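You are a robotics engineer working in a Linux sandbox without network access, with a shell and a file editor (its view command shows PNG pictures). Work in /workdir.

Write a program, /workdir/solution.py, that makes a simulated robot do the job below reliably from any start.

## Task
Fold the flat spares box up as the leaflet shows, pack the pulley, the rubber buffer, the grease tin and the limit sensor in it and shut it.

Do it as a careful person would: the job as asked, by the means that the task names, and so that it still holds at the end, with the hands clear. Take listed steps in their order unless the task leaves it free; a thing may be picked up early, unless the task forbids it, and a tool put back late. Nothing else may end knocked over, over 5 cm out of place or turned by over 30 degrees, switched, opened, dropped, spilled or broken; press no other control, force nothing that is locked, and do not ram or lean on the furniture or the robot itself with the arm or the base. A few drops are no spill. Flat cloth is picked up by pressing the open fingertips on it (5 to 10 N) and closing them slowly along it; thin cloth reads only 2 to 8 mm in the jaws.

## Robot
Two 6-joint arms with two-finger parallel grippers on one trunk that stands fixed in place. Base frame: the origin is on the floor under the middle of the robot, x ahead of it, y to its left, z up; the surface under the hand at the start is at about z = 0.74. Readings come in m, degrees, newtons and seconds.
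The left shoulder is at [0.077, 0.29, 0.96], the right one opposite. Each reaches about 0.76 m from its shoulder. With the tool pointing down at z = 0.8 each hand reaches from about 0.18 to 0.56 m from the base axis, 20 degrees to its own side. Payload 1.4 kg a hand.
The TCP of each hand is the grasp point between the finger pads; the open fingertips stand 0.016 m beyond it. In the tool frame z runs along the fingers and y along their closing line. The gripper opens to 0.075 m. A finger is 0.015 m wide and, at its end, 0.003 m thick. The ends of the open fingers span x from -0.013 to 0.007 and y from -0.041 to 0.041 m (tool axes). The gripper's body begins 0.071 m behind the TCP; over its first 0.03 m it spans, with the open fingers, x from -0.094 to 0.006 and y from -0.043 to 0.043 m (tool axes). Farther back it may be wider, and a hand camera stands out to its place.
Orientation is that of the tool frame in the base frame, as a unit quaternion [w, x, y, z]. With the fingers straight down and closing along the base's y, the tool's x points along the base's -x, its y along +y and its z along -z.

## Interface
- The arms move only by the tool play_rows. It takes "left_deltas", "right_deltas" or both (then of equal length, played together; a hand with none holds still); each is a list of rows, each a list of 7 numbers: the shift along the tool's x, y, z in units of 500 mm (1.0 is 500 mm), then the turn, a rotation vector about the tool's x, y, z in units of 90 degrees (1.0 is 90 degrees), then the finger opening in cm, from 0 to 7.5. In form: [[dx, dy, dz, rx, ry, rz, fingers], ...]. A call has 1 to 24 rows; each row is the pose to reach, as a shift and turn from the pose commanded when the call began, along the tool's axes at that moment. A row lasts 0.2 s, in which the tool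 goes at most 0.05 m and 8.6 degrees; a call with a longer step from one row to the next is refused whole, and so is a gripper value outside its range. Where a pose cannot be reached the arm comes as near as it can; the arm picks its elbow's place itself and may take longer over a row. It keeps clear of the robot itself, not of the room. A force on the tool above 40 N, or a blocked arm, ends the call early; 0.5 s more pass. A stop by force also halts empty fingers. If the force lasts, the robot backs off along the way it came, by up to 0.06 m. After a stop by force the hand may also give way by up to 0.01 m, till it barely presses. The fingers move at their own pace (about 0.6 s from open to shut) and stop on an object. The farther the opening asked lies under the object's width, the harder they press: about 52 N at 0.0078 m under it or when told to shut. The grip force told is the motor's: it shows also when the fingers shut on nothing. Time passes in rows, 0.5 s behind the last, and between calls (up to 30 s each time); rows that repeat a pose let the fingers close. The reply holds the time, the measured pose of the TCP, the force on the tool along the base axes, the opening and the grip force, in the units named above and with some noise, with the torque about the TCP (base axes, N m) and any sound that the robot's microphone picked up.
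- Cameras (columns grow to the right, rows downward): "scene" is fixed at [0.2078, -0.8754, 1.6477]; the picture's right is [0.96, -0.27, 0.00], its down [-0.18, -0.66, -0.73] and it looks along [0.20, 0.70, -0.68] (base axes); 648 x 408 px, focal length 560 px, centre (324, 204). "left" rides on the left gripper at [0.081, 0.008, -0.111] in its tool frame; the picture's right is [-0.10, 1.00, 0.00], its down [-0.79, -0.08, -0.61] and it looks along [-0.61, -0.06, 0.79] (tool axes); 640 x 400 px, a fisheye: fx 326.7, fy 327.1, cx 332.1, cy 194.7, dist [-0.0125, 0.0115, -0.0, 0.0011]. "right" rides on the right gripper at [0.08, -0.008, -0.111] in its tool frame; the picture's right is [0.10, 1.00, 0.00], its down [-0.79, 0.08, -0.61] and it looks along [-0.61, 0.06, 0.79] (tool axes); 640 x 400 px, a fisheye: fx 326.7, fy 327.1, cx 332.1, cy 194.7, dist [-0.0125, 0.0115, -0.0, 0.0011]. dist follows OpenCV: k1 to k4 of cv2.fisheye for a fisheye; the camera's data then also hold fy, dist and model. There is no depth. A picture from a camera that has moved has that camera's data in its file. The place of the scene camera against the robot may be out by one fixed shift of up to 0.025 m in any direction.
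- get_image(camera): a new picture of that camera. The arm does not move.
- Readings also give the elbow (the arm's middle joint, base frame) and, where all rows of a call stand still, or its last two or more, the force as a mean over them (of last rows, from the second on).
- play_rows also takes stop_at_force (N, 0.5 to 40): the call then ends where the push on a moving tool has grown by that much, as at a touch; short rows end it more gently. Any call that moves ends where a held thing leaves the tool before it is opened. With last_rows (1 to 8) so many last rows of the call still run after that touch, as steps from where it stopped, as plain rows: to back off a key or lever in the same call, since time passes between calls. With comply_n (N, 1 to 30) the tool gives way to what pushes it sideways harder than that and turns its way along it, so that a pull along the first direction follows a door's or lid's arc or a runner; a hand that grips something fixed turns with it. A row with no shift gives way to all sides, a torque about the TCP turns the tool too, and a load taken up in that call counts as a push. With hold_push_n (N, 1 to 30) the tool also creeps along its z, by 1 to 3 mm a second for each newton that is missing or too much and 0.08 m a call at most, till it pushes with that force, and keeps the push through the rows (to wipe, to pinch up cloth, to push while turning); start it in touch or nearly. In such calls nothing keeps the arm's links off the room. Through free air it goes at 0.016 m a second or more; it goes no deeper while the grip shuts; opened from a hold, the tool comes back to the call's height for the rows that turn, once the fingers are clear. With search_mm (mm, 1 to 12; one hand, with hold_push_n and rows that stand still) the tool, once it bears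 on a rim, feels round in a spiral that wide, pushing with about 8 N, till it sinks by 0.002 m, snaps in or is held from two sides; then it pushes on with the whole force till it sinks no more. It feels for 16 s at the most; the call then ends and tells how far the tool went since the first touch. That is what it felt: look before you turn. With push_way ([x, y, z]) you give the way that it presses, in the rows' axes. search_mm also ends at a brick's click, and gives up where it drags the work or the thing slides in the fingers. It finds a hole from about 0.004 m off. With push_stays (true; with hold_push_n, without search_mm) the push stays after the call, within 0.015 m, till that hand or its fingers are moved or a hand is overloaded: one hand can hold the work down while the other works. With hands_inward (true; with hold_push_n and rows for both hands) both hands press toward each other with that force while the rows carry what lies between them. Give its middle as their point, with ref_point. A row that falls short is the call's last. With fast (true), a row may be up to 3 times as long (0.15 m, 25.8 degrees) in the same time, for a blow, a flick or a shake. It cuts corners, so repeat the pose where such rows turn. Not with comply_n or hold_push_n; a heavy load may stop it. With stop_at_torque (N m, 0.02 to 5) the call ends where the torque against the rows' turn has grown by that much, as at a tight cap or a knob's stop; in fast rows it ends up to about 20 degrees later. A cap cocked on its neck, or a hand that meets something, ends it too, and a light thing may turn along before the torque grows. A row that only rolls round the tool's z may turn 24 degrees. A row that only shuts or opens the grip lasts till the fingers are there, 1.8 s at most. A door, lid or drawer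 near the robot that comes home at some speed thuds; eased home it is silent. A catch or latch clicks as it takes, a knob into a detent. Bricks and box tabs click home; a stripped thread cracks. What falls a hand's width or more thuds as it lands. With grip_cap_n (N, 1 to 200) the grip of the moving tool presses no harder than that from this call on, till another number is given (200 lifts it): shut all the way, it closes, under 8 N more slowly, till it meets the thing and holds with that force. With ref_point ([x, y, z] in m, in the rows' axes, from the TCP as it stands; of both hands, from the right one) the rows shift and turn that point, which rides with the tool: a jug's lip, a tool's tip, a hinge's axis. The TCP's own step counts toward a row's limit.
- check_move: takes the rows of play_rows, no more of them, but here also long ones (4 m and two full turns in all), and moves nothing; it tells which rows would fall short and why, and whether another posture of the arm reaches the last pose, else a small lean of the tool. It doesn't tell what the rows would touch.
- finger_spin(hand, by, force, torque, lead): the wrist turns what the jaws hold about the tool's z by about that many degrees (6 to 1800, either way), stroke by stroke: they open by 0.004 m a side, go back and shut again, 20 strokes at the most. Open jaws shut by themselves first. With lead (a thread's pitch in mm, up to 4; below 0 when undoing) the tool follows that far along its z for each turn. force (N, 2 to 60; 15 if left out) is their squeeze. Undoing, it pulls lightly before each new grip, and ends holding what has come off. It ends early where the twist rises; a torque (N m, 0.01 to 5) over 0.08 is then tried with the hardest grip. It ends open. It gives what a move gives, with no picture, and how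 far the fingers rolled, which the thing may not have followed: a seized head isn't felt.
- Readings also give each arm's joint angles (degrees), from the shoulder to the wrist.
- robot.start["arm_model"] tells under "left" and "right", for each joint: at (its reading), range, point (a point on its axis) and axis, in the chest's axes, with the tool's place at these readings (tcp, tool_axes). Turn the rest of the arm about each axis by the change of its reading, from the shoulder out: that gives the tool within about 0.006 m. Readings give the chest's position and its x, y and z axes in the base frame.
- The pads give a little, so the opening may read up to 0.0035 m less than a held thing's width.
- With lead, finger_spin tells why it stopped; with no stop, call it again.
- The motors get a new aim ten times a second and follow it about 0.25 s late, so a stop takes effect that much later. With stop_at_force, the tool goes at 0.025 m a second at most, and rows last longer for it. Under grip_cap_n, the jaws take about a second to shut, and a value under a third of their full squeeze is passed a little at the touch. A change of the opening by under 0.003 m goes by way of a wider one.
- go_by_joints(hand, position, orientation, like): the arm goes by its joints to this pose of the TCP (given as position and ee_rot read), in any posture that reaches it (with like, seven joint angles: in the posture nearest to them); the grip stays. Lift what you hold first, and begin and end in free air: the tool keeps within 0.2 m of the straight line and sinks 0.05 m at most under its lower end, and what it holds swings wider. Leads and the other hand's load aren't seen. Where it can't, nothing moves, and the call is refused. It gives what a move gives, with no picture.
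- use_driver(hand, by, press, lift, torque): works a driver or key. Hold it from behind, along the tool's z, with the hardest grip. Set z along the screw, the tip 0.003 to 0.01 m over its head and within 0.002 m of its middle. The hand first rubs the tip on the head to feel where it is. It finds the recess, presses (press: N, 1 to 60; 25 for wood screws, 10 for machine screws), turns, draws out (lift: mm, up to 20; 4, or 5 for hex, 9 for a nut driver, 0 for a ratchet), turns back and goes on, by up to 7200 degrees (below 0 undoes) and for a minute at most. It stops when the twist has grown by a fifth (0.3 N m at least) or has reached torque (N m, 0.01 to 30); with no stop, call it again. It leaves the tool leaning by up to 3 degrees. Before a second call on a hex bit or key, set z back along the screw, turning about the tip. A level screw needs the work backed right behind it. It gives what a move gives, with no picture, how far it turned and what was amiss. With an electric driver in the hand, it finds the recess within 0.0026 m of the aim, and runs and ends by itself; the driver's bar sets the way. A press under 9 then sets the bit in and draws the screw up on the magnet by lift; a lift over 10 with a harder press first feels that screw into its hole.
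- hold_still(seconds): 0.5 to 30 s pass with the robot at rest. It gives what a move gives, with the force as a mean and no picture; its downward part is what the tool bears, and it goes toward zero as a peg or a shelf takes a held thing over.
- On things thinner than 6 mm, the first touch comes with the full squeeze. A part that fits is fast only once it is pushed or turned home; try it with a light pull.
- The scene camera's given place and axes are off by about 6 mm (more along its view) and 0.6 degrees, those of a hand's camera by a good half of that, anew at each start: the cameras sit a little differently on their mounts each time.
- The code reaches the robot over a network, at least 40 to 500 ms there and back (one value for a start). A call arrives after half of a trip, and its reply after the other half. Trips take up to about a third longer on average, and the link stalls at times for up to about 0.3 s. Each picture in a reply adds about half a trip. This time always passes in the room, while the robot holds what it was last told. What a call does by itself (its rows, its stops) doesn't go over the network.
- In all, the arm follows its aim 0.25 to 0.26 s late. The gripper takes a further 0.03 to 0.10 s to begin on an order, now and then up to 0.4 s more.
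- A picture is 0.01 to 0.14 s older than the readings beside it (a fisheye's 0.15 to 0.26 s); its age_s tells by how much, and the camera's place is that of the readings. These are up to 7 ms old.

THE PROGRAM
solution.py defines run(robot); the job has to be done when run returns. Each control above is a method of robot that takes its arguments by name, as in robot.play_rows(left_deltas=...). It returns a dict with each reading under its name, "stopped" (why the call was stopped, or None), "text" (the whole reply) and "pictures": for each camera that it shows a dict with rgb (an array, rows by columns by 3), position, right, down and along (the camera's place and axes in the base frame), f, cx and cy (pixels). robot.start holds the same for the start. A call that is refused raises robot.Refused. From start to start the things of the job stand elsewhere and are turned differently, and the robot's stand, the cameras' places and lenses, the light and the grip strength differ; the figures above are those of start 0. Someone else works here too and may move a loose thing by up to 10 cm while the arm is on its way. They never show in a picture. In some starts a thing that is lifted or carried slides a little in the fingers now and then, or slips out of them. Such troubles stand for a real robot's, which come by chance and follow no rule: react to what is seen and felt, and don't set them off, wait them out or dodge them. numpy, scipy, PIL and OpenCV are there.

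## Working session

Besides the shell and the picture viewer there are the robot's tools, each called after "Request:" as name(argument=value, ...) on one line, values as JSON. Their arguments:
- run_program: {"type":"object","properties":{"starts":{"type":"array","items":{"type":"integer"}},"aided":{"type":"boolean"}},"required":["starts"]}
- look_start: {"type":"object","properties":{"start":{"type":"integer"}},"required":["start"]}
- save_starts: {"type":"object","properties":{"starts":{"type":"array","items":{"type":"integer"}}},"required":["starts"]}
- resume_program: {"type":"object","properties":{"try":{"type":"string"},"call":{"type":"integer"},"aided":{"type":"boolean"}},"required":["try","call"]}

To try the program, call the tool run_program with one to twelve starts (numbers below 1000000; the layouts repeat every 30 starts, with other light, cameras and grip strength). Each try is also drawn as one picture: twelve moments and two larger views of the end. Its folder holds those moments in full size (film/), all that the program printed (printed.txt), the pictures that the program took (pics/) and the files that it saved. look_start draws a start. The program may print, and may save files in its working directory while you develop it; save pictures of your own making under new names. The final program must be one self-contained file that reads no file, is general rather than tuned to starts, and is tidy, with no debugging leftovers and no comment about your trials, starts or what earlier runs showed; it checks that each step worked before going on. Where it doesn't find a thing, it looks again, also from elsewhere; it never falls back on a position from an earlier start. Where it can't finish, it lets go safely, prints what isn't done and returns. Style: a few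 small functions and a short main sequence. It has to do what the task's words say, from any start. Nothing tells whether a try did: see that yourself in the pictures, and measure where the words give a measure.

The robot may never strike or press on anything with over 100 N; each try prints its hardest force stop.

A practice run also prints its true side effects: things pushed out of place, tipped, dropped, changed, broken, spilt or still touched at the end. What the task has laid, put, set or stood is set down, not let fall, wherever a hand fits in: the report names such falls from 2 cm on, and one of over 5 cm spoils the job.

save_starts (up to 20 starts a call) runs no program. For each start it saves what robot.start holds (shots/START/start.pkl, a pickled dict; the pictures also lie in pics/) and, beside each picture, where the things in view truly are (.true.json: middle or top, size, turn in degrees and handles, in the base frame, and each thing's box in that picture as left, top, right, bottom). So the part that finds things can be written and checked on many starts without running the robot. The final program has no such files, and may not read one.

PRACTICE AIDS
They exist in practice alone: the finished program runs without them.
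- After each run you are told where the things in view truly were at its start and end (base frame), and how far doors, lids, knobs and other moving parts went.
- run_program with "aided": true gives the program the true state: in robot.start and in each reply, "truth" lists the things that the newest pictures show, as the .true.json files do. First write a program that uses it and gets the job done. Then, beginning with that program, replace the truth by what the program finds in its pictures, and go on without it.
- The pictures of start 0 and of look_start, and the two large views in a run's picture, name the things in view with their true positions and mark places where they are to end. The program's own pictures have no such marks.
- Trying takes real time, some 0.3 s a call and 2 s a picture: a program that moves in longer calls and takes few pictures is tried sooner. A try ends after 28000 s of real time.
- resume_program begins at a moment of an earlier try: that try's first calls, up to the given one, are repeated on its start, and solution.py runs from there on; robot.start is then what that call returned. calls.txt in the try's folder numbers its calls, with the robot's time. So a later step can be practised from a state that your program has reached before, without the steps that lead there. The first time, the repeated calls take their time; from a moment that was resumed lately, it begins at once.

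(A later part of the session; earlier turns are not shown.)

```bash
cd /workdir && ls && wc -l src/*.py && cat src/f_fold.py
```

```text
__pycache__
cal.pkl
cal0.npy
coll.py
core.py
cpl.py
dev.py
ed.py
exp.py
fake.py
fit0.py
fit1.py
fit2.py
fit3.py
fit4.py
fit5.py
fit6.py
geo.py
grid.py
items.py
lay.py
lib.py
mk.sh
mont.py
mounts.pkl
off.py
old
pics
runs
seq.py
sh2.sh
shots
show.sh
solution.py
src
start0
stiff.py
t1.py
t10.py
t11.py
t12.py
t2.py
t3.py
t4.py
t5.py
t6.py
t7.py
t8.py
t9.py
tips0.py
tips1.py
util.py
v
views.pkl
views2.pkl
  316 src/a_base.py
  250 src/b_see.py
   92 src/c_parts.py
  156 src/d_work.py
  102 src/e_carry.py
  429 src/f_fold.py
  163 src/g_shut.py
   24 src/zcoll.py
  132 src/zdev.py
 1664 total


# ---------------------------------------------------------------- holding and sliding the box

def drag_blank(bot, goal):
    """Slides the flat blank with the fingertips of both hands, which go farther than the card since the arms give."""
    spots, start = {bot.left: (0, .11 if bot.box['front wall'] < 10 else .01, CARD), bot.right: (0, -.15, CARD)}, bot.box.pose

    def way(arm, share, press=0, rows=1):
        pull = apply(goal, spots[arm]) - apply(start, spots[arm])
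        beyond = pull * [.25 if pull[0] > 0 else .1, .06, 0] + .016 * pull / max(norm(pull), .012)
        return Way(pose(apply(between(start, goal, share), spots[arm]) + share * beyond) @ DOWN, 0, -press * UP, rows)

    count = max(3, *(steps(way(arm, 0).tip, way(arm, 1).tip, .017, 8) for arm in spots))
    bot.move({arm: [raised(arm.way, .02), raised(way(arm, 0), .04)] for arm in spots})
    bot.move({arm: [raised(way(arm, 0), -.001), way(arm, 0, 8, 2)] for arm in spots}, speed=.06, settle=0)
    bot.move({arm: [way(arm, (k + 1) / count, 8) for k in range(count)] for arm in spots}, hold_push_n=5)
    bot.move({arm: [way(arm, 1, -2, 8), raised(way(arm, 1), .09)] for arm in spots})
    bot.box.state[:3], bot.station = (*goal[:2, 3], bearing(goal[:, 0])), goal
    for arm in spots:
        arm.in_step = False
        bot.hover(arm, [arm.way])
        bot.look(arm)


def place_blank(bot):
    """Brings the blank square before the robot, with table all round it for the fingers."""
    goal = pose(nearest_room(bot.free & (GRID[..., 0] > .18), np.array([.352, .03]), .14, .12, .3, .195))
    clear_way(bot, goal)
    within = .016 if bot.box['near side'] < 40 else .03
    insist('the blank could not be slid into place', lambda: bot.box.lies_at(goal, within), lambda: drag_blank(bot, goal))
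    bot.station = bot.box.pose


def inspect(bot, arm, y, expected=()):
    """Looks down on the box from above this place along it."""
    bot.go(arm, Way(bot.box.pose @ shift(.03, y, .12) @ DOWN, .075))
    bot.look(arm, expected)


def hold_down(bot, arm, place, lean, force):
    def way():
        return Way(bot.box.pose @ shift(*place) @ rx(lean) @ DOWN, 0, -force * UP, 3)

    bot.go(arm, backed(way(), .07))
    bot.look(arm)
    bot.move({arm: [backed(way(), .02), raised(way(), -.001), raised(way(), -.001), way()]}, speed=.08)


def let_up(bot, arm):
    bot.move({arm: [Way(arm.way.tip, rows=2), backed(arm.way, .07)]}, settle=0)


def wall_grip(place, height, opening):
    return Way(place @ shift(0, .073, height) @ DOWN, opening)


def slide_box(bot, goal):
    """Takes the box by its front wall and slides it; the left hand keeps hold."""
    arm = bot.left
    clear_way(bot, goal)
    bot.park(bot.right)
    bot.go(arm, wall_grip(bot.box.pose, .08, .04))
    bot.look(arm)
    bot.move({arm: [wall_grip(bot.box.pose, .06, .04), wall_grip(bot.box.pose, .025, .04)]})
    bot.move({arm: [wall_grip(bot.box.pose, .025, 0)]}, settle=3, grip_cap_n=12)
    bot.move({arm: [wall_grip(goal, .025, 0)]}, speed=.1, settle=2)
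    bot.box.state[:3], bot.station = (*goal[:2, 3], bearing(goal[:, 0])), goal


def release_wall(bot):
    free = Way(bot.left.way.tip, .04, rows=3)
    bot.hover(bot.left, [free, raised(free, .06)], grip_cap_n=200)
    bot.look(bot.left)


# ---------------------------------------------------------------- folding

# How a hand works on a panel: its place along the crease, its turn and roll, how far the edge is pried up, the
# crease's moment, how far the panel is bent, and the angles between which it has to come to rest.
Fold = namedtuple('Fold', 'along turn roll pried moment top least most')
FOLDS = {
    'inner wall': Fold(0, 0, 0, 42, 0, 0, 0, 0),
    'far side': Fold(-.044, 0, -17, 37, .2, 150, 62, 80),
    'near side': Fold(.044, 180, 17, 37, .2, 150, 62, 80),
    'far wing': Fold(.033, 180, 24, 39, .26, 168, 84, 96),
    'near wing': Fold(-.033, 0, -24, 39, .26, 168, 84, 96),
    'flap': Fold(0, 180, 0, 39, .125, 116, 45, 65),
}


def fold_frame(box, name):
    return box.pose @ CREASES[name] @ shift(x=FOLDS[name].along)


def outer_finger(box, name, y, z, lead, opening):
    """The hand's pose with its outer fingertip at (y, z) from a crease, and lower than the inner one by `lead`."""
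    fold = FOLDS[name]
    corner = fold_frame(box, name) @ shift(0, y, z + .005 * abs(sin(fold.roll)))
    return corner @ rx(-lead) @ shift(y=-opening / 2) @ ry(fold.roll) @ rz(fold.turn) @ DOWN


def over_panel(box, name):
    """From where the lifted edge of a panel shows against the table."""
    return Way(outer_finger(box, name, PANELS[name].length + .008, .05, 0, .06) @ shift(x=.035), .06)


def pry(bot, arm, name):
    """Sets one fingertip against a flat panel's edge, slides the other over the card up to its crease, pinches and
    tips the edge up."""
    box, fold, length = bot.box, FOLDS[name], PANELS[name].length
    frame, opening = fold_frame(box, name), min(.075, length + .028)

    def way(gap, height, inward=0, down=0, rows=1):
        return Way(outer_finger(box, name, length + gap, height - CARD / 2, 5.5, opening), opening,
                   frame[:3, :3] @ (0, -inward, -down), rows)

    bot.hover(arm, [way(.009, .015)], grip_cap_n=11)
    height = .001
    for _ in range(4):
        bot.braced(arm, [way(.009, height + .003), way(.008, height), way(-.001, height, rows=2), way(0, height, 3, 0, 2)], speed=.06)
        gap = -arm.lag() @ frame[:3, 1]
        if abs(gap) < .004:
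            break
        height += .0008 * np.sign(gap)      # the finger stuck on the table, or went over the edge
        bot.braced(arm, [way(gap, height + .004)], settle=0)
    bot.braced(arm, [way(0, 0, 3, 2), way(0, 0, 3, 17, 2)], speed=.06)
    for down in (17, 13, 9):
        bot.move({arm: [way(0, 0, 2, down)._replace(grip=length + .001)]}, settle=3)
        if arm.width < length + .007:
            break
    width = arm.width
    pivot = frame @ shift(0, length - width - .001, CARD / 2)
    start = outer_finger(box, name, length, -CARD / 2, np.degrees(CARD / width), width)
    top = bearing((length * cos(fold.pried) + width - length, length * sin(fold.pried)))
    ways = [Way(pivot @ rx(angle) @ inv(pivot) @ start, 0, -17 * UP) for angle in np.linspace(4, top, 6)]
    bot.braced(arm, ways[:1], settle=0)
    bot.braced(arm, ways, grip_cap_n=22)
    free = Way(arm.way.tip, min(.075, arm.width + .014), rows=2)
    bot.hover(arm, [free._replace(force=.7 * arm.way.force, rows=1), free, raised(free, .025), over_panel(box, name)],
              grip_cap_n=200)
    bot.look(arm, {name: 8})


def lift_edge(bot, arm, name):
    """Pries until a fingertip fits under the edge."""
    bot.go(arm, over_panel(bot.box, name))
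    bot.look(arm, {name: bot.box[name]})
    insist(f'the edge of the {name} could not be lifted', lambda: bot.box[name] > 7.5,
           lambda: pry(bot, arm, name), 6)


def sweep(bot, arm, name):
    """Gets a fingertip under the lifted edge and bends the panel far past upright, since card springs back.
    A push away from the robot drives the soft arm down, so the hand then keeps more upright and higher."""
    box, fold, length, start = bot.box, FOLDS[name], PANELS[name].length, bot.box[name]
    slant, clearance, deepest = (4.5, .0008, .0085) if 'near' in name else (8, -.0005, .0135)
    bite, opening = np.clip(length * sin(start) - clearance, .003, .007), .05

    def at(y, z, lead, force=(0, 0, 0), rows=1):
        return Way(outer_finger(box, name, y, z, lead, opening), opening, fold_frame(box, name)[:3, :3] @ force, rows)

    def way(angle, back=0., up=0., push=1):
        outward, onward = rx(angle)[:3, 1], rx(angle)[:3, 2]
        moment = fold.moment * np.interp(angle, [0, 20, 90], [0, .65, .8]) * np.clip((angle - start) / 15, 0, 1)
        force = onward * moment / length - outward * np.interp(angle, [20, 50, 80], [6, 4, 0])
        return at(length * cos(angle) + CARD / 2 * sin(angle) + back,
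                  length * sin(angle) - np.interp(angle, [start, max(60, start + 1)], [bite, deepest]) + up,
                  np.interp(angle, [60, 120], [slant, 3]), force * push)

    bot.hover(arm, [way(start, .007, .025, 0)])
    bot.braced(arm, [way(start, .007, -.001, 0), way(start, 0, -.001, 0), way(start, 0, -.001)._replace(rows=2)], speed=.06)
    bot.braced(arm, [way(angle) for angle in np.linspace(start, 90, 11)[1:]])
    if fold.top < 120:
        bot.braced(arm, [way(97), way(fold.top - 6)], settle=2)
        bot.braced(arm, [way(90, push=0), way(70, push=0), way(55, .006, .035, 0)])
    else:
        y, z, push = -.6 * length, .48 * length, .83 * fold.moment / length
        ways = [at(-.3 * length, .62 * length, 4, (0, -1.3 * push, -1), 2)]
        for _ in range(3):
            bot.braced(arm, ways + [at(y, z, 3, (0, -push, -3), 2)])
            lag = (inv(fold_frame(box, name)) @ arm.tip())[1, 3] + opening / 2 - y
            ways, push = [], push + np.clip(300 * lag, -3, 3)
            if lag < .004:
                break
        low = y * np.tan(np.radians(fold.top))
        bot.braced(arm, [at(y, z, 3, (0, -push, -3), 2), at(y, low, 3, (0, -.6 * push, -9), 4)], settle=2)
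        bot.braced(arm, [at(y, z, 3, rows=3), at(0, .7 * length, 5, rows=2), at(.012, length + .025, 5)])
    bot.look(arm, {name: (fold.least + fold.most) / 2})


def raise_panel(bot, arm, name):
    def act():
        if bot.box[name] < 40:
            lift_edge(bot, arm, name)
        sweep(bot, arm, name)

    insist(f'the {name} is not up', lambda: bot.box[name] > FOLDS[name].least, act, 4)


def fold_sides(bot):
    """The inner wall's edge is pried up first, while there is still room for the hand."""
    place_blank(bot)
    if bot.box['inner wall'] < 7.5:
        hold_down(bot, bot.right, (0, -.16, CARD), 15, 14)
        lift_edge(bot, bot.left, 'inner wall')
        let_up(bot, bot.right)
    hold_down(bot, bot.right, (-.008, -.052, CARD), 21, 20)
    for name in ('far side', 'near side'):
        raise_panel(bot, bot.left, name)
    let_up(bot, bot.right)


def push_ear(bot, arm, name):
    """Takes an ear round with the closed fingers; its side gives way a little."""
    box, side, start = bot.box, PANELS[name].parent, bot.box[name]
    far, front = 1 if 'far' in name else -1, 1 if 'front' in name else -1

    def way(angle, back=0., up=0., push=1):
        ear = box.crease(name, {side: np.interp(angle, [30, 110], [box[side], 88])}) @ rx(angle)
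        tip = pose(apply(ear, (far * .002, .036, -.0063 - back)) + up * UP, box.pose[:3, :3]) @ rx(-10 * front) @ rz(20 * front)
        return Way(tip @ DOWN, 0, ear[:3, 2] * push * np.clip((angle - start) / 20, 0, 1))

    bot.go(arm, way(start, .018, .05, 0))
    bot.look(arm)
    bot.move({arm: [way(start, .018, 0, 0)] + [way(angle) for angle in np.linspace(start, 138, 11)]}, speed=.1, settle=2)
    bot.hover(arm, [way(angle, push=0) for angle in (120, 105, 90)] + [way(90, .004, .06, 0)], speed=.1)
    bot.look(arm, {name: 70, side: box[side] - 3})


def hold_base(bot):
    """The right hand holds the base down while the left one works on the front."""
    bot.go(bot.left, Way(bot.box.pose @ shift(.09, .12, .09) @ rx(-10) @ DOWN))
    hold_down(bot, bot.right, (0, -.03, CARD), 15, 18)


def fold_ears(bot):
    def fold_pair(arm, end):
        for name in (f'far {end} ear', f'near {end} ear'):
            insist(f'the {name} is not in', lambda: bot.box[name] > 52, lambda: push_ear(bot, arm, name))

    place_blank(bot)
    bot.park(bot.right)
    hold_down(bot, bot.left, (0, .055, CARD), -18, 14)
    fold_pair(bot.right, 'back')
    let_up(bot, bot.left)
    hold_base(bot)
    fold_pair(bot.left, 'front')


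LOCKED = {'far side': 89, 'near side': 89, 'far front ear': 90, 'near front ear': 90, 'front wall': 89.5, 'inner wall': 180}
SPRUNG = {'far side': 81, 'near side': 81, 'far front ear': 80, 'near front ear': 80, 'inner wall': 100}


def on_inner_wall(wall, roll, reach=.0458):
    """A point on the inner wall's face and the way that it folds, in the frame of the front wall's crease."""
    top, rest = split_roll(roll)
    inner = rx(wall) @ shift(y=.0471) @ rx(top) @ shift(y=.0069) @ rx(rest)
    return apply(inner, (0, reach, -CARD / 2)), inner[:3, 2]


def raise_front_wall(bot):
    """Curls the front wall up from its free edge."""
    box, arm, opening = bot.box, bot.left, .025

    def way(wall, roll, back=0., up=0., push=1):
        frame, (edge, onward), slope = box.crease('front wall'), on_inner_wall(wall, roll), wall + roll
        bite = np.clip(on_inner_wall(*start)[0][2], .003, .011)
        force = onward * np.interp(roll - start[1], [0, 25], [0, 2.4]) - rx(slope)[:3, 1] * np.interp(slope, [40, 100, 130], [4, 2, 0])
        tip = pose(edge - bite * rx(max(slope, 70))[:3, 1] + (0, back, up)) @ rx(-np.interp(slope, [60, 150], [20, 8]))
        return Way(frame @ tip @ shift(y=-opening / 2) @ DOWN, opening, frame[:3, :3] @ force * push)

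    start = box['front wall'], box['inner wall']
    bot.go(arm, way(*start, .02, .05, 0))
    bot.look(arm, {'inner wall': box['inner wall']})
    start = box['front wall'], box['inner wall']
    bot.braced(arm, [way(*start, .012, .02, 0), way(*start, .012, -.001, 0), way(*start, 0, -.001, 0),
                     way(*start, 0, -.001)._replace(rows=2)], speed=.06)
    curl = [(start[0] + 1, start[1] + 8), (3, 32), (5, 45), (7, 60), (10, 75), (15, 90), (25, 100), (40, 102), (55, 100)]
    bot.braced(arm, [way(*angles) for angles in curl if sum(angles) > sum(start)], speed=.1)
    bot.braced(arm, [way(*angles, push=0) for angles in ((50, 80), (40, 60), (30, 45))] + [way(25, 40, .02, .04, 0)])
    bot.look(arm, {'front wall': 25, 'inner wall': 45})


def pinch_side(bot, name):
    """The right hand sets a side upright and holds it. Gives the way points to let go by."""
    arm, far = bot.right, 1 if 'far' in name else -1

    def way(out, height, opening, rows=1):
        return Way(bot.box.pose @ shift(far * (.0715 + out), -.05, height) @ ry(-2 * far) @ rx(22) @ rz(90) @ DOWN, opening, rows=rows)

    bot.go(arm, way(.006, .075, .045))
    bot.move({arm: [way(.006, .022, .045)]}, speed=.1)
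    bot.move({arm: [way(0, .022, 0, 3)]}, settle=2, grip_cap_n=25)
    return [way(.003, .022, .04, 2), way(.003, .075, .04)]


def on_double_wall(box, opening, rows=2):
    return Way(box.pose @ shift(.018, .0725, .021) @ ry(13) @ DOWN, opening, -6 * UP, rows)


def roll_inner_wall(bot):
    """One fingertip on the inner wall stands the front wall up till the other meets that. The two then pinch across
    the corner and roll the inner wall over the ears."""
    box, arm = bot.box, bot.left
    frame, start = box.crease('front wall') @ shift(x=.018), (box['front wall'], box['inner wall'])

    def way(wall, roll, inward=0, down=0, back=0., rows=1):
        roll = max(roll, start[1])
        inner = on_inner_wall(wall, roll, .021)[0] + (0, back + np.interp(wall + roll, [90, 140], [.003, 0]), 0)
        span = apply(rx(wall), (0, .026, -CARD / 2)) - inner if wall > 85 else (0, .029, -.029)
        tip = frame @ pose(inner + np.divide(span, 2)) @ rx(bearing(span[1:])) @ DOWN
        return Way(tip, norm(span), frame[:3, :3] @ (0, -inward, -down), rows)

    bot.go(arm, way(*start, back=.025), height=.12)
    bot.braced(arm, [way(*start)] + [way(*angles, 4) for angles in np.linspace(start, (75, 62), 5)[1:]], speed=.08)
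    bot.braced(arm, [way(86, 70, 3, 2, rows=2), way(90, 80, 2, 3, rows=3)], speed=.06)
    let_up(bot, bot.right)
    bot.move({bot.right: pinch_side(bot, 'far side')}, grip_cap_n=200)
    release = pinch_side(bot, 'near side')
    bot.move({arm: [way(90, roll, 1, 6, rows=2) for roll in (100, 120, 135, 150, 165)] + [on_double_wall(box, .011)]}, speed=.06)
    bot.move({bot.right: release}, grip_cap_n=200)
    box.update(LOCKED)


def press_ridge(bot):
    """While the left hand holds the double wall together, the right one presses its ridge down till the tabs catch."""
    box, arm, pinch = bot.box, bot.right, bot.left.way

    def way(height, force=0, rows=1):
        tip = box.pose @ shift(-.032, .076, height) @ rz(-20) @ rx(50) @ rz(-12) @ shift(y=.0034) @ DOWN
        return Way(tip, 0, force * np.array([-.1, -.1, -1]), rows)

    bot.go(arm, backed(way(.06), .05), height=.09)
    bot.look(arm)
    bot.move({arm: [way(.065), way(.053)]}, speed=.06)
    bot.move({arm: [way(.052, 10, 3), way(.05, 22, 3), way(.047, 31, 3)]}, speed=.06)
    bot.move({bot.left: [pinch._replace(grip=grip, rows=4) for grip in (.0075, .015)]}, settle=2)
    bot.move({arm: [way(.052, 0, 4), backed(way(.06), .05), raised(backed(way(.06), .12), -.03)]})
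    bot.park(arm)
    free = Way(pinch.tip, .04, rows=3)
    bot.hover(bot.left, [free, raised(free, .05)])
    inspect(bot, bot.left, .07, {'front wall': 90})


def seat_tabs(bot):
    """Presses on the wall's top so that the tabs click home."""
    top = Way(bot.box.pose @ shift(0, .071, .051) @ rz(-90) @ DOWN)
    bot.go(bot.left, raised(top, .025))
    bot.move({bot.left: [top] + [Way(top.tip, 0, -force * UP, 3) for force in (6, 14, 22)]}, speed=.06)
    bot.hover(bot.left, [top._replace(rows=2), raised(top, .03)])


def fold_front(bot):
    box = bot.box
    if box['front wall'] < 75:
        if not bot.right.way.force.any():
            place_blank(bot)
            hold_base(bot)
        insist('the front wall is not up', lambda: box['front wall'] + box['inner wall'] > 50, lambda: raise_front_wall(bot))
        bot.sounds = ''
        roll_inner_wall(bot)
        press_ridge(bot)
        if box['front wall'] < 75:
            box.update(SPRUNG)
            raise Mishap('the inner wall sprang back')
    box.update(LOCKED)
    bot.tracker.fast = set(LOCKED)
    seat_tabs(bot)
    if bot.sounds.count('click') < 2:
        seat_tabs(bot)


def fold_lid_flaps(bot):
    """The tuck flap is bent less than the wings: its spring against the front wall is what keeps the lid shut."""
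    slide_box(bot, pose(nearest_room(bot.free & (GRID[..., 0] > .2), np.array([bot.box['x'], .11]), .125, .1, .3, .095)))
    release_wall(bot)
    hold_down(bot, bot.left, (0, -.15, CARD), -33, 18)
    for name in ('far wing', 'near wing', 'flap'):
        raise_panel(bot, bot.right, name)
    let_up(bot, bot.left)
    bot.park(bot.right)


def crease_back_ear(bot, name):
    """Now that the sides are fast, bends a back ear right over so that it stays square."""
    box, arm, start = bot.box, bot.right, bot.box[name]

    def way(angle, back=0., up=0., push=1):
        ear = box.crease(name) @ rx(angle)
        place = apply(ear, (0, .04, -CARD / 2 - np.interp(angle, [90, 170], [.004, .008]) - back)) + up * UP
        return Way(pose(place, box.pose[:3, :3]) @ rx(22) @ ry(-22 if 'far' in name else 0) @ DOWN, 0,
                   ear[:3, 2] * push * np.interp(angle, [start, 150, 170], [0, 1.2, 2.5]))

    bot.go(arm, way(start, .015, .05, 0))
    bot.look(arm)
    bot.move({arm: [way(start, .015, 0, 0)] + [way(angle) for angle in np.linspace(start, 174, 9)]}, speed=.1, settle=2)
    bot.hover(arm, [way(angle, push=0) for angle in (153, 131, 110)] + [way(110, .004, .05, 0)], speed=.1)
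    bot.look(arm, {name: 90})


def packing_place(bot):
    return pose(nearest_room(bot.free, np.array([.335, 0]), .08, .08, .28, .1))


def square_back_ears(bot):
    slide_box(bot, packing_place(bot))
    for name in ('far back ear', 'near back ear'):
        insist(f'the {name} is not square', lambda: bot.box[name] > 79, lambda: crease_back_ear(bot, name))
    bot.park(bot.right)
    release_wall(bot)


def centre_box(bot):
    if not bot.box.lies_at(packing_place(bot), .02):
        slide_box(bot, packing_place(bot))
        release_wall(bot)


def pack(bot):
    """The parts that need the most lean take the far slots."""
    def in_box(name):
        return apply(inv(bot.box.pose), bot.parts[name].place)

    centre_box(bot)
    for name in sorted(loose_parts(bot), key=lambda name: -choose_grasp(bot, name)[2]):
        insist(f'the {name} is not packed', lambda: abs(in_box(name)[:2]).max() < .065,
               lambda: carry(bot, name), 6)
        bot.packed[name] = in_box(name)
```

```bash
cd /workdir && cat src/a_base.py src/d_work.py
```

```text
"""Folds the flat spares box as its leaflet shows, packs the four parts in it and shuts it.

The hand cameras follow the outline of a hinged model of the box. The same fit calibrates the arms, whose
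readings are some degrees off. Lengths are in metres, forces in newtons and the card's angles in degrees.
"""
import re
from collections import namedtuple

import cv2
import numpy as np
from numpy.linalg import inv, norm
from scipy.spatial.transform import Rotation


class Mishap(Exception):
    """Something went otherwise than planned."""


# ---------------------------------------------------------------- geometry

def pose(place=(0, 0, 0), axes=np.eye(3)):
    T = np.eye(4)
    T[:3, :3], T[:3, 3] = axes, place
    return T


def shift(x=0., y=0., z=0.):
    return pose((x, y, z))


def rotation(vector):
    return cv2.Rodrigues(np.array(vector, float))[0]


def rotvec(axes):
    return Rotation.from_matrix(axes).as_rotvec()


def rx(degrees):
    return pose(axes=rotation([np.radians(degrees), 0, 0]))


def ry(degrees):
    return pose(axes=rotation([0, np.radians(degrees), 0]))


def rz(degrees):
    return pose(axes=rotation([0, 0, np.radians(degrees)]))


def cos(degrees):
    return np.cos(np.radians(degrees))


def sin(degrees):
    return np.sin(np.radians(degrees))


def bearing(vector):
    return np.degrees(np.arctan2(vector[1], vector[0]))


def twist(six):
    return pose(six[:3], rotation(six[3:]))


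def apply(T, points):
    return np.asarray(points, float) @ T[:3, :3].T + T[:3, 3]


def between(A, B, share):
    turn = rotvec(A[:3, :3].T @ B[:3, :3])
    return pose(A[:3, 3] + share * (B[:3, 3] - A[:3, 3]), A[:3, :3] @ rotation(share * turn))


def steps(A, B, length, degrees):
    """How many steps of at most this length and turn lead from one pose to another."""
    turn = np.degrees(norm(rotvec(A[:3, :3].T @ B[:3, :3])))
    return max(1, int(np.ceil(max(norm(A[:3, 3] - B[:3, 3]) / length, turn / degrees))))


TABLE = .74
UP = np.array([0, 0, 1.])
DOWN = np.diag([-1., 1, -1, 1])     # fingers down, closing along y, camera toward the robot
TIP = shift(z=.016)


# ---------------------------------------------------------------- the arms

JOINTS = [0, 1, 3, 4, 5, 6]                             # those of the seven readings that move
STIFFNESS = np.array([250, 300, 300, 40, 12, 10.])      # of the joints' control, N m / rad
FLEX = np.array([0, .0006, .0005, .011, .014, 0])       # that the motors don't read, rad / N m
FRICTION = np.radians([.06, .2, .1, .38, .6, .65])      # by how much each joint trails its command
CAMERAS = {'left': twist([.0805, .0079, -.1119, -.4966, -.5482, 1.6015]),
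           'right': twist([.0804, -.0079, -.1114, -.5338, -.4839, 1.4151])}

# An arm's errors: joint offsets, place of its foot, seat of its camera, flex, and what is left near the last posture.
OFFSET, FOOT, SEAT, SAG, LOCAL = (slice(i, i + 6) for i in range(0, 30, 6))
ARM_DOUBT = np.r_[[.04] * 6, [.006] * 3, [.01] * 3, .002, .002, .004, [.003] * 3,
                  1e-4, .001, .001, .008, .012, .012, [.003] * 6]

# Where the fingertips are to be, their opening, the force they are to exert, and the least number of rows to take.
Way = namedtuple('Way', 'tip grip force rows', defaults=(0., np.zeros(3), 1))


class Arm:
    """The kinematics of one arm, and what it was last told."""

    def __init__(self, name, start, errors):
        model, chest = start['arm_model'][name], np.array([0, 0, start['chest position'][2]])
        self.name, self.side, self.errors = name, 1 if name == 'left' else -1, errors
        self.zero, self.limits = np.radians(model['at'])[JOINTS], np.radians(model['range'])[JOINTS]
        self.points, self.axes = np.array(model['point'])[JOINTS] + chest, np.array(model['axis'])[JOINTS]
        self.axes /= norm(self.axes, axis=1)[:, None]
        self.tool = pose(model['tcp'] + chest, Rotation.from_matrix(np.transpose(model['tool_axes'])).as_matrix())
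        self.limits[2, 0] = np.radians(16)      # the elbow stays short of straight
        self.errors[SAG] = FLEX
        self.read(start)
        self.commanded, self.in_step, self.slack = self.reading, True, np.zeros(6)
        self.way = Way(self.tip(), self.width)

    def read(self, reply):
        w, x, y, z = reply[self.name + '_ee_rot']
        self.reading = pose(reply[self.name + '_position'], Rotation.from_quat([x, y, z, w]).as_matrix())
        self.q = self.solve(self.reading, np.radians(reply[self.name + '_joint angles'])[JOINTS])[0]
        self.width = reply[self.name + '_grip_width']

    def chain(self, q):
        """The tool's pose, and each joint's axis with a point on it."""
        T, points, axes = np.eye(4), np.zeros((6, 3)), np.zeros((6, 3))
        for i, (point, axis) in enumerate(zip(self.points, self.axes)):
            points[i], axes[i] = apply(T, point), T[:3, :3] @ axis
            turn = rotation(axis * (q[i] - self.zero[i]))
            T = T @ pose(point - turn @ point, turn)
        return T @ self.tool, axes, points

    def solve(self, goal, q):
        """The joint angles for a pose of the tool, and by how much they miss it."""
        for _ in range(60):
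            T, axes, points = self.chain(q)
            miss = np.r_[goal[:3, 3] - T[:3, 3], .2 * rotvec(goal[:3, :3] @ T[:3, :3].T)]
            if norm(miss) < 2e-5:
                break
            J = np.c_[np.cross(axes, T[:3, 3] - points), .2 * axes]
            step = np.linalg.solve(J @ J.T + (2e-5 + .1 * norm(miss)) * np.eye(6), J @ miss)
            q, before = np.clip(q + step * min(1, .4 / abs(step).max()), *self.limits.T), q
            if norm(q - before) < 1e-4:
                break
        return q, norm(miss)

    def posture(self, tip, q):
        return self.solve(inv(self.foot()) @ tip @ inv(TIP), q)

    def reaches(self, tip):
        return self.posture(tip, self.zero)[1] < .001

    def bearing(self, place):
        return bearing(place - self.points[0])

    def weight(self, q):
        """The torques of gravity at the joints."""
        T, axes, p = self.chain(q)
        centres = np.array([p[0], (p[1] + p[2]) / 2, (p[2] + p[3]) / 2, (p[3] + p[4]) / 2, p[5], apply(T, [-.04, 0, -.09])])
        masses = np.array([0, 1.47, .98, .47, .4, .7])
        levers = np.cumsum((masses[:, None] * centres)[::-1], 0)[::-1] - np.cumsum(masses[::-1])[::-1, None] * p
        return (axes * np.cross(levers, -9.81 * UP)).sum(1)

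    def foot(self):
        return pose(self.points[0]) @ twist(self.errors[FOOT]) @ pose(-self.points[0])

    def unread(self, weight):
        return self.errors[OFFSET] + self.errors[LOCAL] + self.errors[SAG] * weight

    def hand(self, q, weight):
        """Where the unloaded tool truly is at these readings."""
        return self.foot() @ self.chain(q + self.unread(weight))[0]

    def tip(self):
        return self.hand(self.q, self.weight(self.q)) @ TIP

    def lag(self):
        """How far the fingertips trail their way point, with the flex under the force that they exert."""
        T, axes, points = self.chain(self.q)
        levers = np.cross(axes, (T @ TIP)[:3, 3] - points)
        return (self.way.tip - self.tip())[:3, 3] + (FLEX * (levers @ self.way.force)) @ levers

    def command(self, tip, force, before):
        """The pose to command so that the fingertips get to their place and push with this force."""
        q = self.posture(tip, before)[0]
        self.slack = np.clip(self.slack + 4 * (q - before), -FRICTION, FRICTION)
        T, axes, points = self.chain(q)
        torque = np.cross(axes, (T @ TIP)[:3, 3] - points) @ force
        aim = q + self.slack + torque * (1 / STIFFNESS + FLEX) - self.unread(self.weight(q))
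        return self.chain(np.clip(aim, *(self.limits + [.02, -.02]).T))[0], q

    def rows(self, ways, speed):
        """The way points as one pose to command and one finger opening for each row."""
        rows, before = [], self.commanded
        q = self.posture(self.way.tip, self.q)[0]
        for way in ways:
            last, self.way = self.way, way
            count = max(way.rows, steps(last.tip, way.tip, speed * .2, 8))
            for s in np.arange(1, count + 1) / count:
                T, q = self.command(between(last.tip, way.tip, s), (1 - s) * last.force + s * way.force, q)
                parts = steps(before, T, .048, 8.4)
                rows += [(between(before, T, (k + 1) / parts), (1 - s) * last.grip + s * way.grip) for k in range(parts)]
                before = T
        return rows

    def delta(self, T, grip):
        step = inv(self.commanded) @ T
        return np.r_[step[:3, 3] / .5, rotvec(step[:3, :3]) / (np.pi / 2), np.clip(grip * 100, 0, 7.5)].tolist()


# ---------------------------------------------------------------- the box

CARD = .0026

# In the blank's frame: y points to the front wall, x to the side far from the robot. Heading is the way from the
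# crease to the free edge. The outline is that of the far half, or of the far one of a pair.
Panel = namedtuple('Panel', 'parent crease heading length outline')
PANELS = {
    'base': Panel(None, (0, 0), 0, 0, [(.0715, .0765), (.0715, -.0765)]),
    'front wall': Panel('base', (0, .0765), 90, .0471, [(.0728, .1236), (.0728, .0765)]),
    'wall top': Panel('front wall', (0, .1236), 90, .0527, [(.068, .1305), (.068, .1236)]),
    'inner wall': Panel('wall top', (0, .1305), 90, .0458, [(.021, .1763), (.022, .1792), (.055, .1792), (.056, .1763),
                                                           (.067, .1763), (.067, .1305)]),
    'back wall': Panel('base', (0, -.0765), -90, .0471, [(.0728, -.0765), (.0728, -.1236)]),
    'lid': Panel('back wall', (0, -.1236), -90, .143, [(.0675, -.1236), (.0675, -.2666)]),
    'flap': Panel('lid', (0, -.2666), -90, .0385, [(.0624, -.2666), (.0514, -.3051)]),
    'far side': Panel('base', (.0715, 0), 0, .0472, [(.0715, .0732), (.1187, .0732), (.1187, -.0732), (.0715, -.0732)]),
    'far front ear': Panel('far side', (.0955, .0732), 90, .0606, [(.0745, .0732), (.0745, .1338), (.1063, .1338),
                                                                  (.1169, .115), (.1169, .0732)]),
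    'far back ear': Panel('far side', (.0955, -.0732), -90, .0545, [(.074, -.0732), (.074, -.1277), (.1065, -.1277),
                                                                   (.1168, -.108), (.1168, -.0732)]),
    'far wing': Panel('lid', (.067, -.1953), 0, .0392, [(.067, -.128), (.0753, -.1302), (.0875, -.1416), (.099, -.1574),
                                                       (.1062, -.1735), (.1062, -.245), (.067, -.26)]),
}


def complete(panels):
    """Adds the near halves and the near ones of each pair."""
    for name, panel in list(panels.items()):
        mirror = [(-x, y) for x, y in panel.outline]
        if name.startswith('far'):
            panels[name.replace('far', 'near')] = Panel(panel.parent.replace('far', 'near'), (-panel.crease[0], panel.crease[1]),
                                                        180 - panel.heading, panel.length, mirror)
        else:
            panels[name] = panel._replace(outline=panel.outline + mirror[::-1])


def sample_outlines():
    """Points some 4 mm apart round each panel: the panel's number, the point and the direction of its edge."""
    samples = []
    for number, panel in enumerate(PANELS.values()):
        corners = np.c_[panel.outline, np.zeros(len(panel.outline))]
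        for a, b in zip(corners, np.roll(corners, -1, 0)):
            count = round(norm(b - a) / .004)
            samples += [(number, a + (b - a) * (k + .5) / count, (b - a) / norm(b - a)) for k in range(count) if count > 1]
    return map(np.array, zip(*samples))


complete(PANELS)
OWNERS, POINTS, TANGENTS = sample_outlines()
FACES = np.stack([POINTS, POINTS + CARD * UP])
# For each crease, a frame with x along it, y along the unfolded panel and z the way that it folds.
CREASES = {name: shift(*panel.crease, CARD / 2) @ rz(panel.heading - 90) for name, panel in PANELS.items()}
# The state of the box. The inner wall's angle is the roll over both creases of the wall top.
STATE = ['x', 'y', 'heading'] + [name for name in PANELS if name not in ('base', 'wall top')]


def split_roll(roll):
    """Shares the inner wall's roll between its two creases: the first gives more readily, till the top lies on the ears."""
    top = min(.75 * roll, 92)
    return top, roll - top


class Box:
    """Where the box lies and how far each crease is folded."""

    def __init__(self, state):
        self.state = state

    def __getitem__(self, name):
        return self.state[STATE.index(name)]

    def __setitem__(self, name, value):
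        self.state[STATE.index(name)] = value

    def update(self, angles):
        for name, angle in dict(angles).items():
            self[name] = angle

    @property
    def pose(self):
        return shift(self['x'], self['y'], TABLE) @ rz(self['heading'])

    def lies_at(self, place, within):
        off = inv(place) @ self.pose
        return norm(off[:2, 3]) < within and abs(bearing(off[:, 0])) < 400 * within

    def motions(self, changed=()):
        """For each panel, the motion from the blank's frame to where it is, or would be with some angles changed."""
        motions, angles = {'base': self.pose}, {**dict(zip(STATE, self.state)), **dict(changed)}
        angles['wall top'], angles['inner wall'] = split_roll(angles['inner wall'])
        for name, panel in list(PANELS.items())[1:]:
            motions[name] = motions[panel.parent] @ CREASES[name] @ rx(angles[name]) @ inv(CREASES[name])
        return motions

    def crease(self, name, changed=()):
        return self.motions(changed)[PANELS[name].parent] @ CREASES[name]

    def place(self, points, owners=OWNERS):
        """Where these points of the blank are now."""
        motions = np.array(list(self.motions().values()))[owners]
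        return np.einsum('nij,...nj->...ni', motions[:, :3, :3], points) + motions[:, :3, 3]


# ---------------------------------------------------------------- moving and looking

class Worker:
    """Both arms with their cameras, and what is known of the box, the parts and the table."""

    def __init__(self, robot):
        self.robot, self.tracker = robot, Tracker()
        self.left, self.right = self.arms = [Arm(name, robot.start, self.tracker.state[errors])
                                             for name, errors in Tracker.ARMS.items()]
        self.box, self.parts, self.packed, self.sounds = self.tracker.box, {}, {}, ''
        self.free = self.station = None      # the free table, and where the box was last put

    def note(self, reply):
        for arm in self.arms:
            arm.read(reply)
        self.sounds += reply['text']
        return reply

    def move(self, plans, speed=.2, settle=1, **options):
        """Takes the arms through their way points together."""
        paths = {arm: arm.rows(ways, speed) for arm, ways in plans.items()}
        rows = [{arm: path[min(k, len(path) - 1)] for arm, path in paths.items()}
                for k in range(max(map(len, paths.values())) + settle)]
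        upsets = 0
        while rows:
            batch = [row for row in rows[:24] if len(row) == len(rows[0])]
            deltas = {arm.name + '_deltas': [arm.delta(*row[arm]) for row in batch] for arm in batch[0]}
            reply = self.note(self.robot.play_rows(**deltas, **options))
            cut = re.search(r'(?:stopped in|out of reach[^:]*:) row (\d+)', reply['text'])
            played, upsets = int(cut[1]) if cut else len(batch), upsets + bool(cut or reply['stopped'])
            rows, last = rows[played:], batch[played - 1]
            for arm in last:
                arm.commanded = last[arm][0]
                arm.in_step &= arm.name + ' hand out of reach' not in reply['text']
            if upsets > 8 or reply['stopped'] and 'left the tool' not in reply['text']:
                for arm in self.arms:
                    arm.commanded, arm.way, arm.in_step = arm.reading, Way(arm.tip(), arm.way.grip), False
                raise Mishap('a move was stopped')
            if reply['stopped']:        # card that springs off a finger stops both arms too: take up their aims again
                aims = {arm: last.get(arm, (arm.commanded, arm.way.grip)) for arm in self.arms}
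                count = max(2, *(steps(arm.reading, T, .048, 8.4) for arm, (T, _) in aims.items()))
                rows = [{arm: (between(arm.reading, T, (k + 1) / count), grip) for arm, (T, grip) in aims.items()}
                        for k in range(count)] + rows
                for arm in self.arms:
                    arm.commanded, arm.in_step = arm.reading, False

    def hover(self, arm, ways, **options):
        """A move that ends in free air. Rows are relative, so after a stop or a shortfall the pose is given in full."""
        self.move({arm: ways}, **options)
        if not arm.in_step or norm(arm.lag()) > .007:
            T, q = arm.command(ways[-1].tip, np.zeros(3), arm.q)
            x, y, z, w = Rotation.from_matrix(T[:3, :3]).as_quat()
            try:
                self.note(self.robot.go_by_joints(hand=arm.name, position=T[:3, 3].tolist(), orientation=[w, x, y, z],
                                                  like=np.insert(np.degrees(q), 2, 0).tolist()))
            except self.robot.Refused:
                return
            arm.commanded, arm.way, arm.in_step = T, ways[-1], True

    def go(self, arm, way, height=.075, **options):
        """To a way point in free air; a long way leads over everything lower than `height`."""
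        ways = []
        if norm((arm.way.tip - way.tip)[:2, 3]) > .04:
            ways = [raised(end, TABLE + height - end.tip[2, 3]) for end in (arm.way, way) if end.tip[2, 3] < TABLE + height]
        self.hover(arm, ways + [way], **options)

    def park(self, arm):
        self.go(arm, Way(shift(.32, arm.side * .24, TABLE + .2) @ DOWN, arm.way.grip))

    def braced(self, arm, ways, **options):
        """One hand works while the other, which holds the box down, pushes back."""
        holder = self.left if arm is self.right else self.right
        held = holder.way
        return self.move({arm: ways, holder: [Way(held.tip, held.grip, held.force * UP - .7 * way.force * (1 - UP), way.rows)
                                              for way in ways]}, **options)

    def view(self, arm):
        return View(arm, self.robot.get_image(camera=arm.name)['pictures'][arm.name])

    def look(self, arm, expected=()):
        """Brings the model up to date with a new picture; `expected` gives the angles that were just changed."""
        self.box.update(expected)
        if not self.tracker.track(self.view(arm), expected) or not self.box.lies_at(self.station, .03):
            raise Mishap('the box is not where it should be')


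def raised(way, height):
    return Way(shift(z=height) @ way.tip, way.grip)


def backed(way, length):
    """The way point drawn back along the fingers."""
    return Way(way.tip @ shift(z=-length), way.grip)


def insist(what, done, act, tries=3):
    """Acts until a check holds."""
    for _ in range(tries):
        if done():
            return
        act()
    if not done():
        raise Mishap(what)


# Where the left hand looks from, mirrored for the right: x, y, height, heading, lean.
VIEWPOINTS = [(.24, .16, .22, 0, -3), (.36, .15, .22, 0, 5), (.47, .18, .19, 0, 24), (.38, .16, .14, -65, 5)]


def leaning(place, heading, lean):
    """The hand's pose with the fingers leaning toward a heading."""
    return pose(place) @ rz(heading) @ ry(-lean) @ DOWN


def look_around(bot, viewpoints):
    views = []
    for x, y, height, heading, lean in viewpoints:
        bot.move({arm: [raised(arm.way, max(0, TABLE + .13 - arm.way.tip[2, 3])),
                        Way(leaning((x, arm.side * y, TABLE + height), arm.side * heading, lean), .075)] for arm in bot.arms})
        views += [bot.view(arm) for arm in bot.arms]
    return views


def loose_parts(bot):
    return [name for name in PARTS if name not in bot.packed]


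def note_parts(bot, views, names):
    """Notes where these parts are. Gives those that the views don't show."""
    found = {name: [seen for view in views for seen in sightings(view, name)] for name in names}
    bot.parts.update({name: max(seen, key=lambda s: s.score) for name, seen in found.items() if seen})
    return [name for name in names if not found[name]]


def find_parts(bot, names):
    """Looks from more and more places till all these parts are seen."""
    for viewpoint in VIEWPOINTS[1:3] + [(.42, .13, .15, 0, 6), (.44, .3, .15, 0, 10), (.53, .14, .15, 0, 28), (.54, .28, .15, 0, 30)]:
        if names:
            names = note_parts(bot, look_around(bot, [viewpoint]), names)
    if names:
        raise Mishap('not found: ' + ', '.join(names))


def survey(bot):
    """Calibrates the arms on the flat blank, and finds the parts and the free table."""
    views = look_around(bot, VIEWPOINTS)
    for view in views[2:6]:
        bot.tracker.seat_camera(view)
    if not bot.tracker.calibrate(views):
        views = look_around(bot, [(x + .03, y + .08, *rest) for x, y, *rest in VIEWPOINTS])
        if not bot.tracker.calibrate(views):
            raise Mishap('the flat box was not found')
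    find_parts(bot, note_parts(bot, views, PARTS))
    bot.free, bot.station = free_table(views, bot.box, bot.parts), bot.box.pose
```

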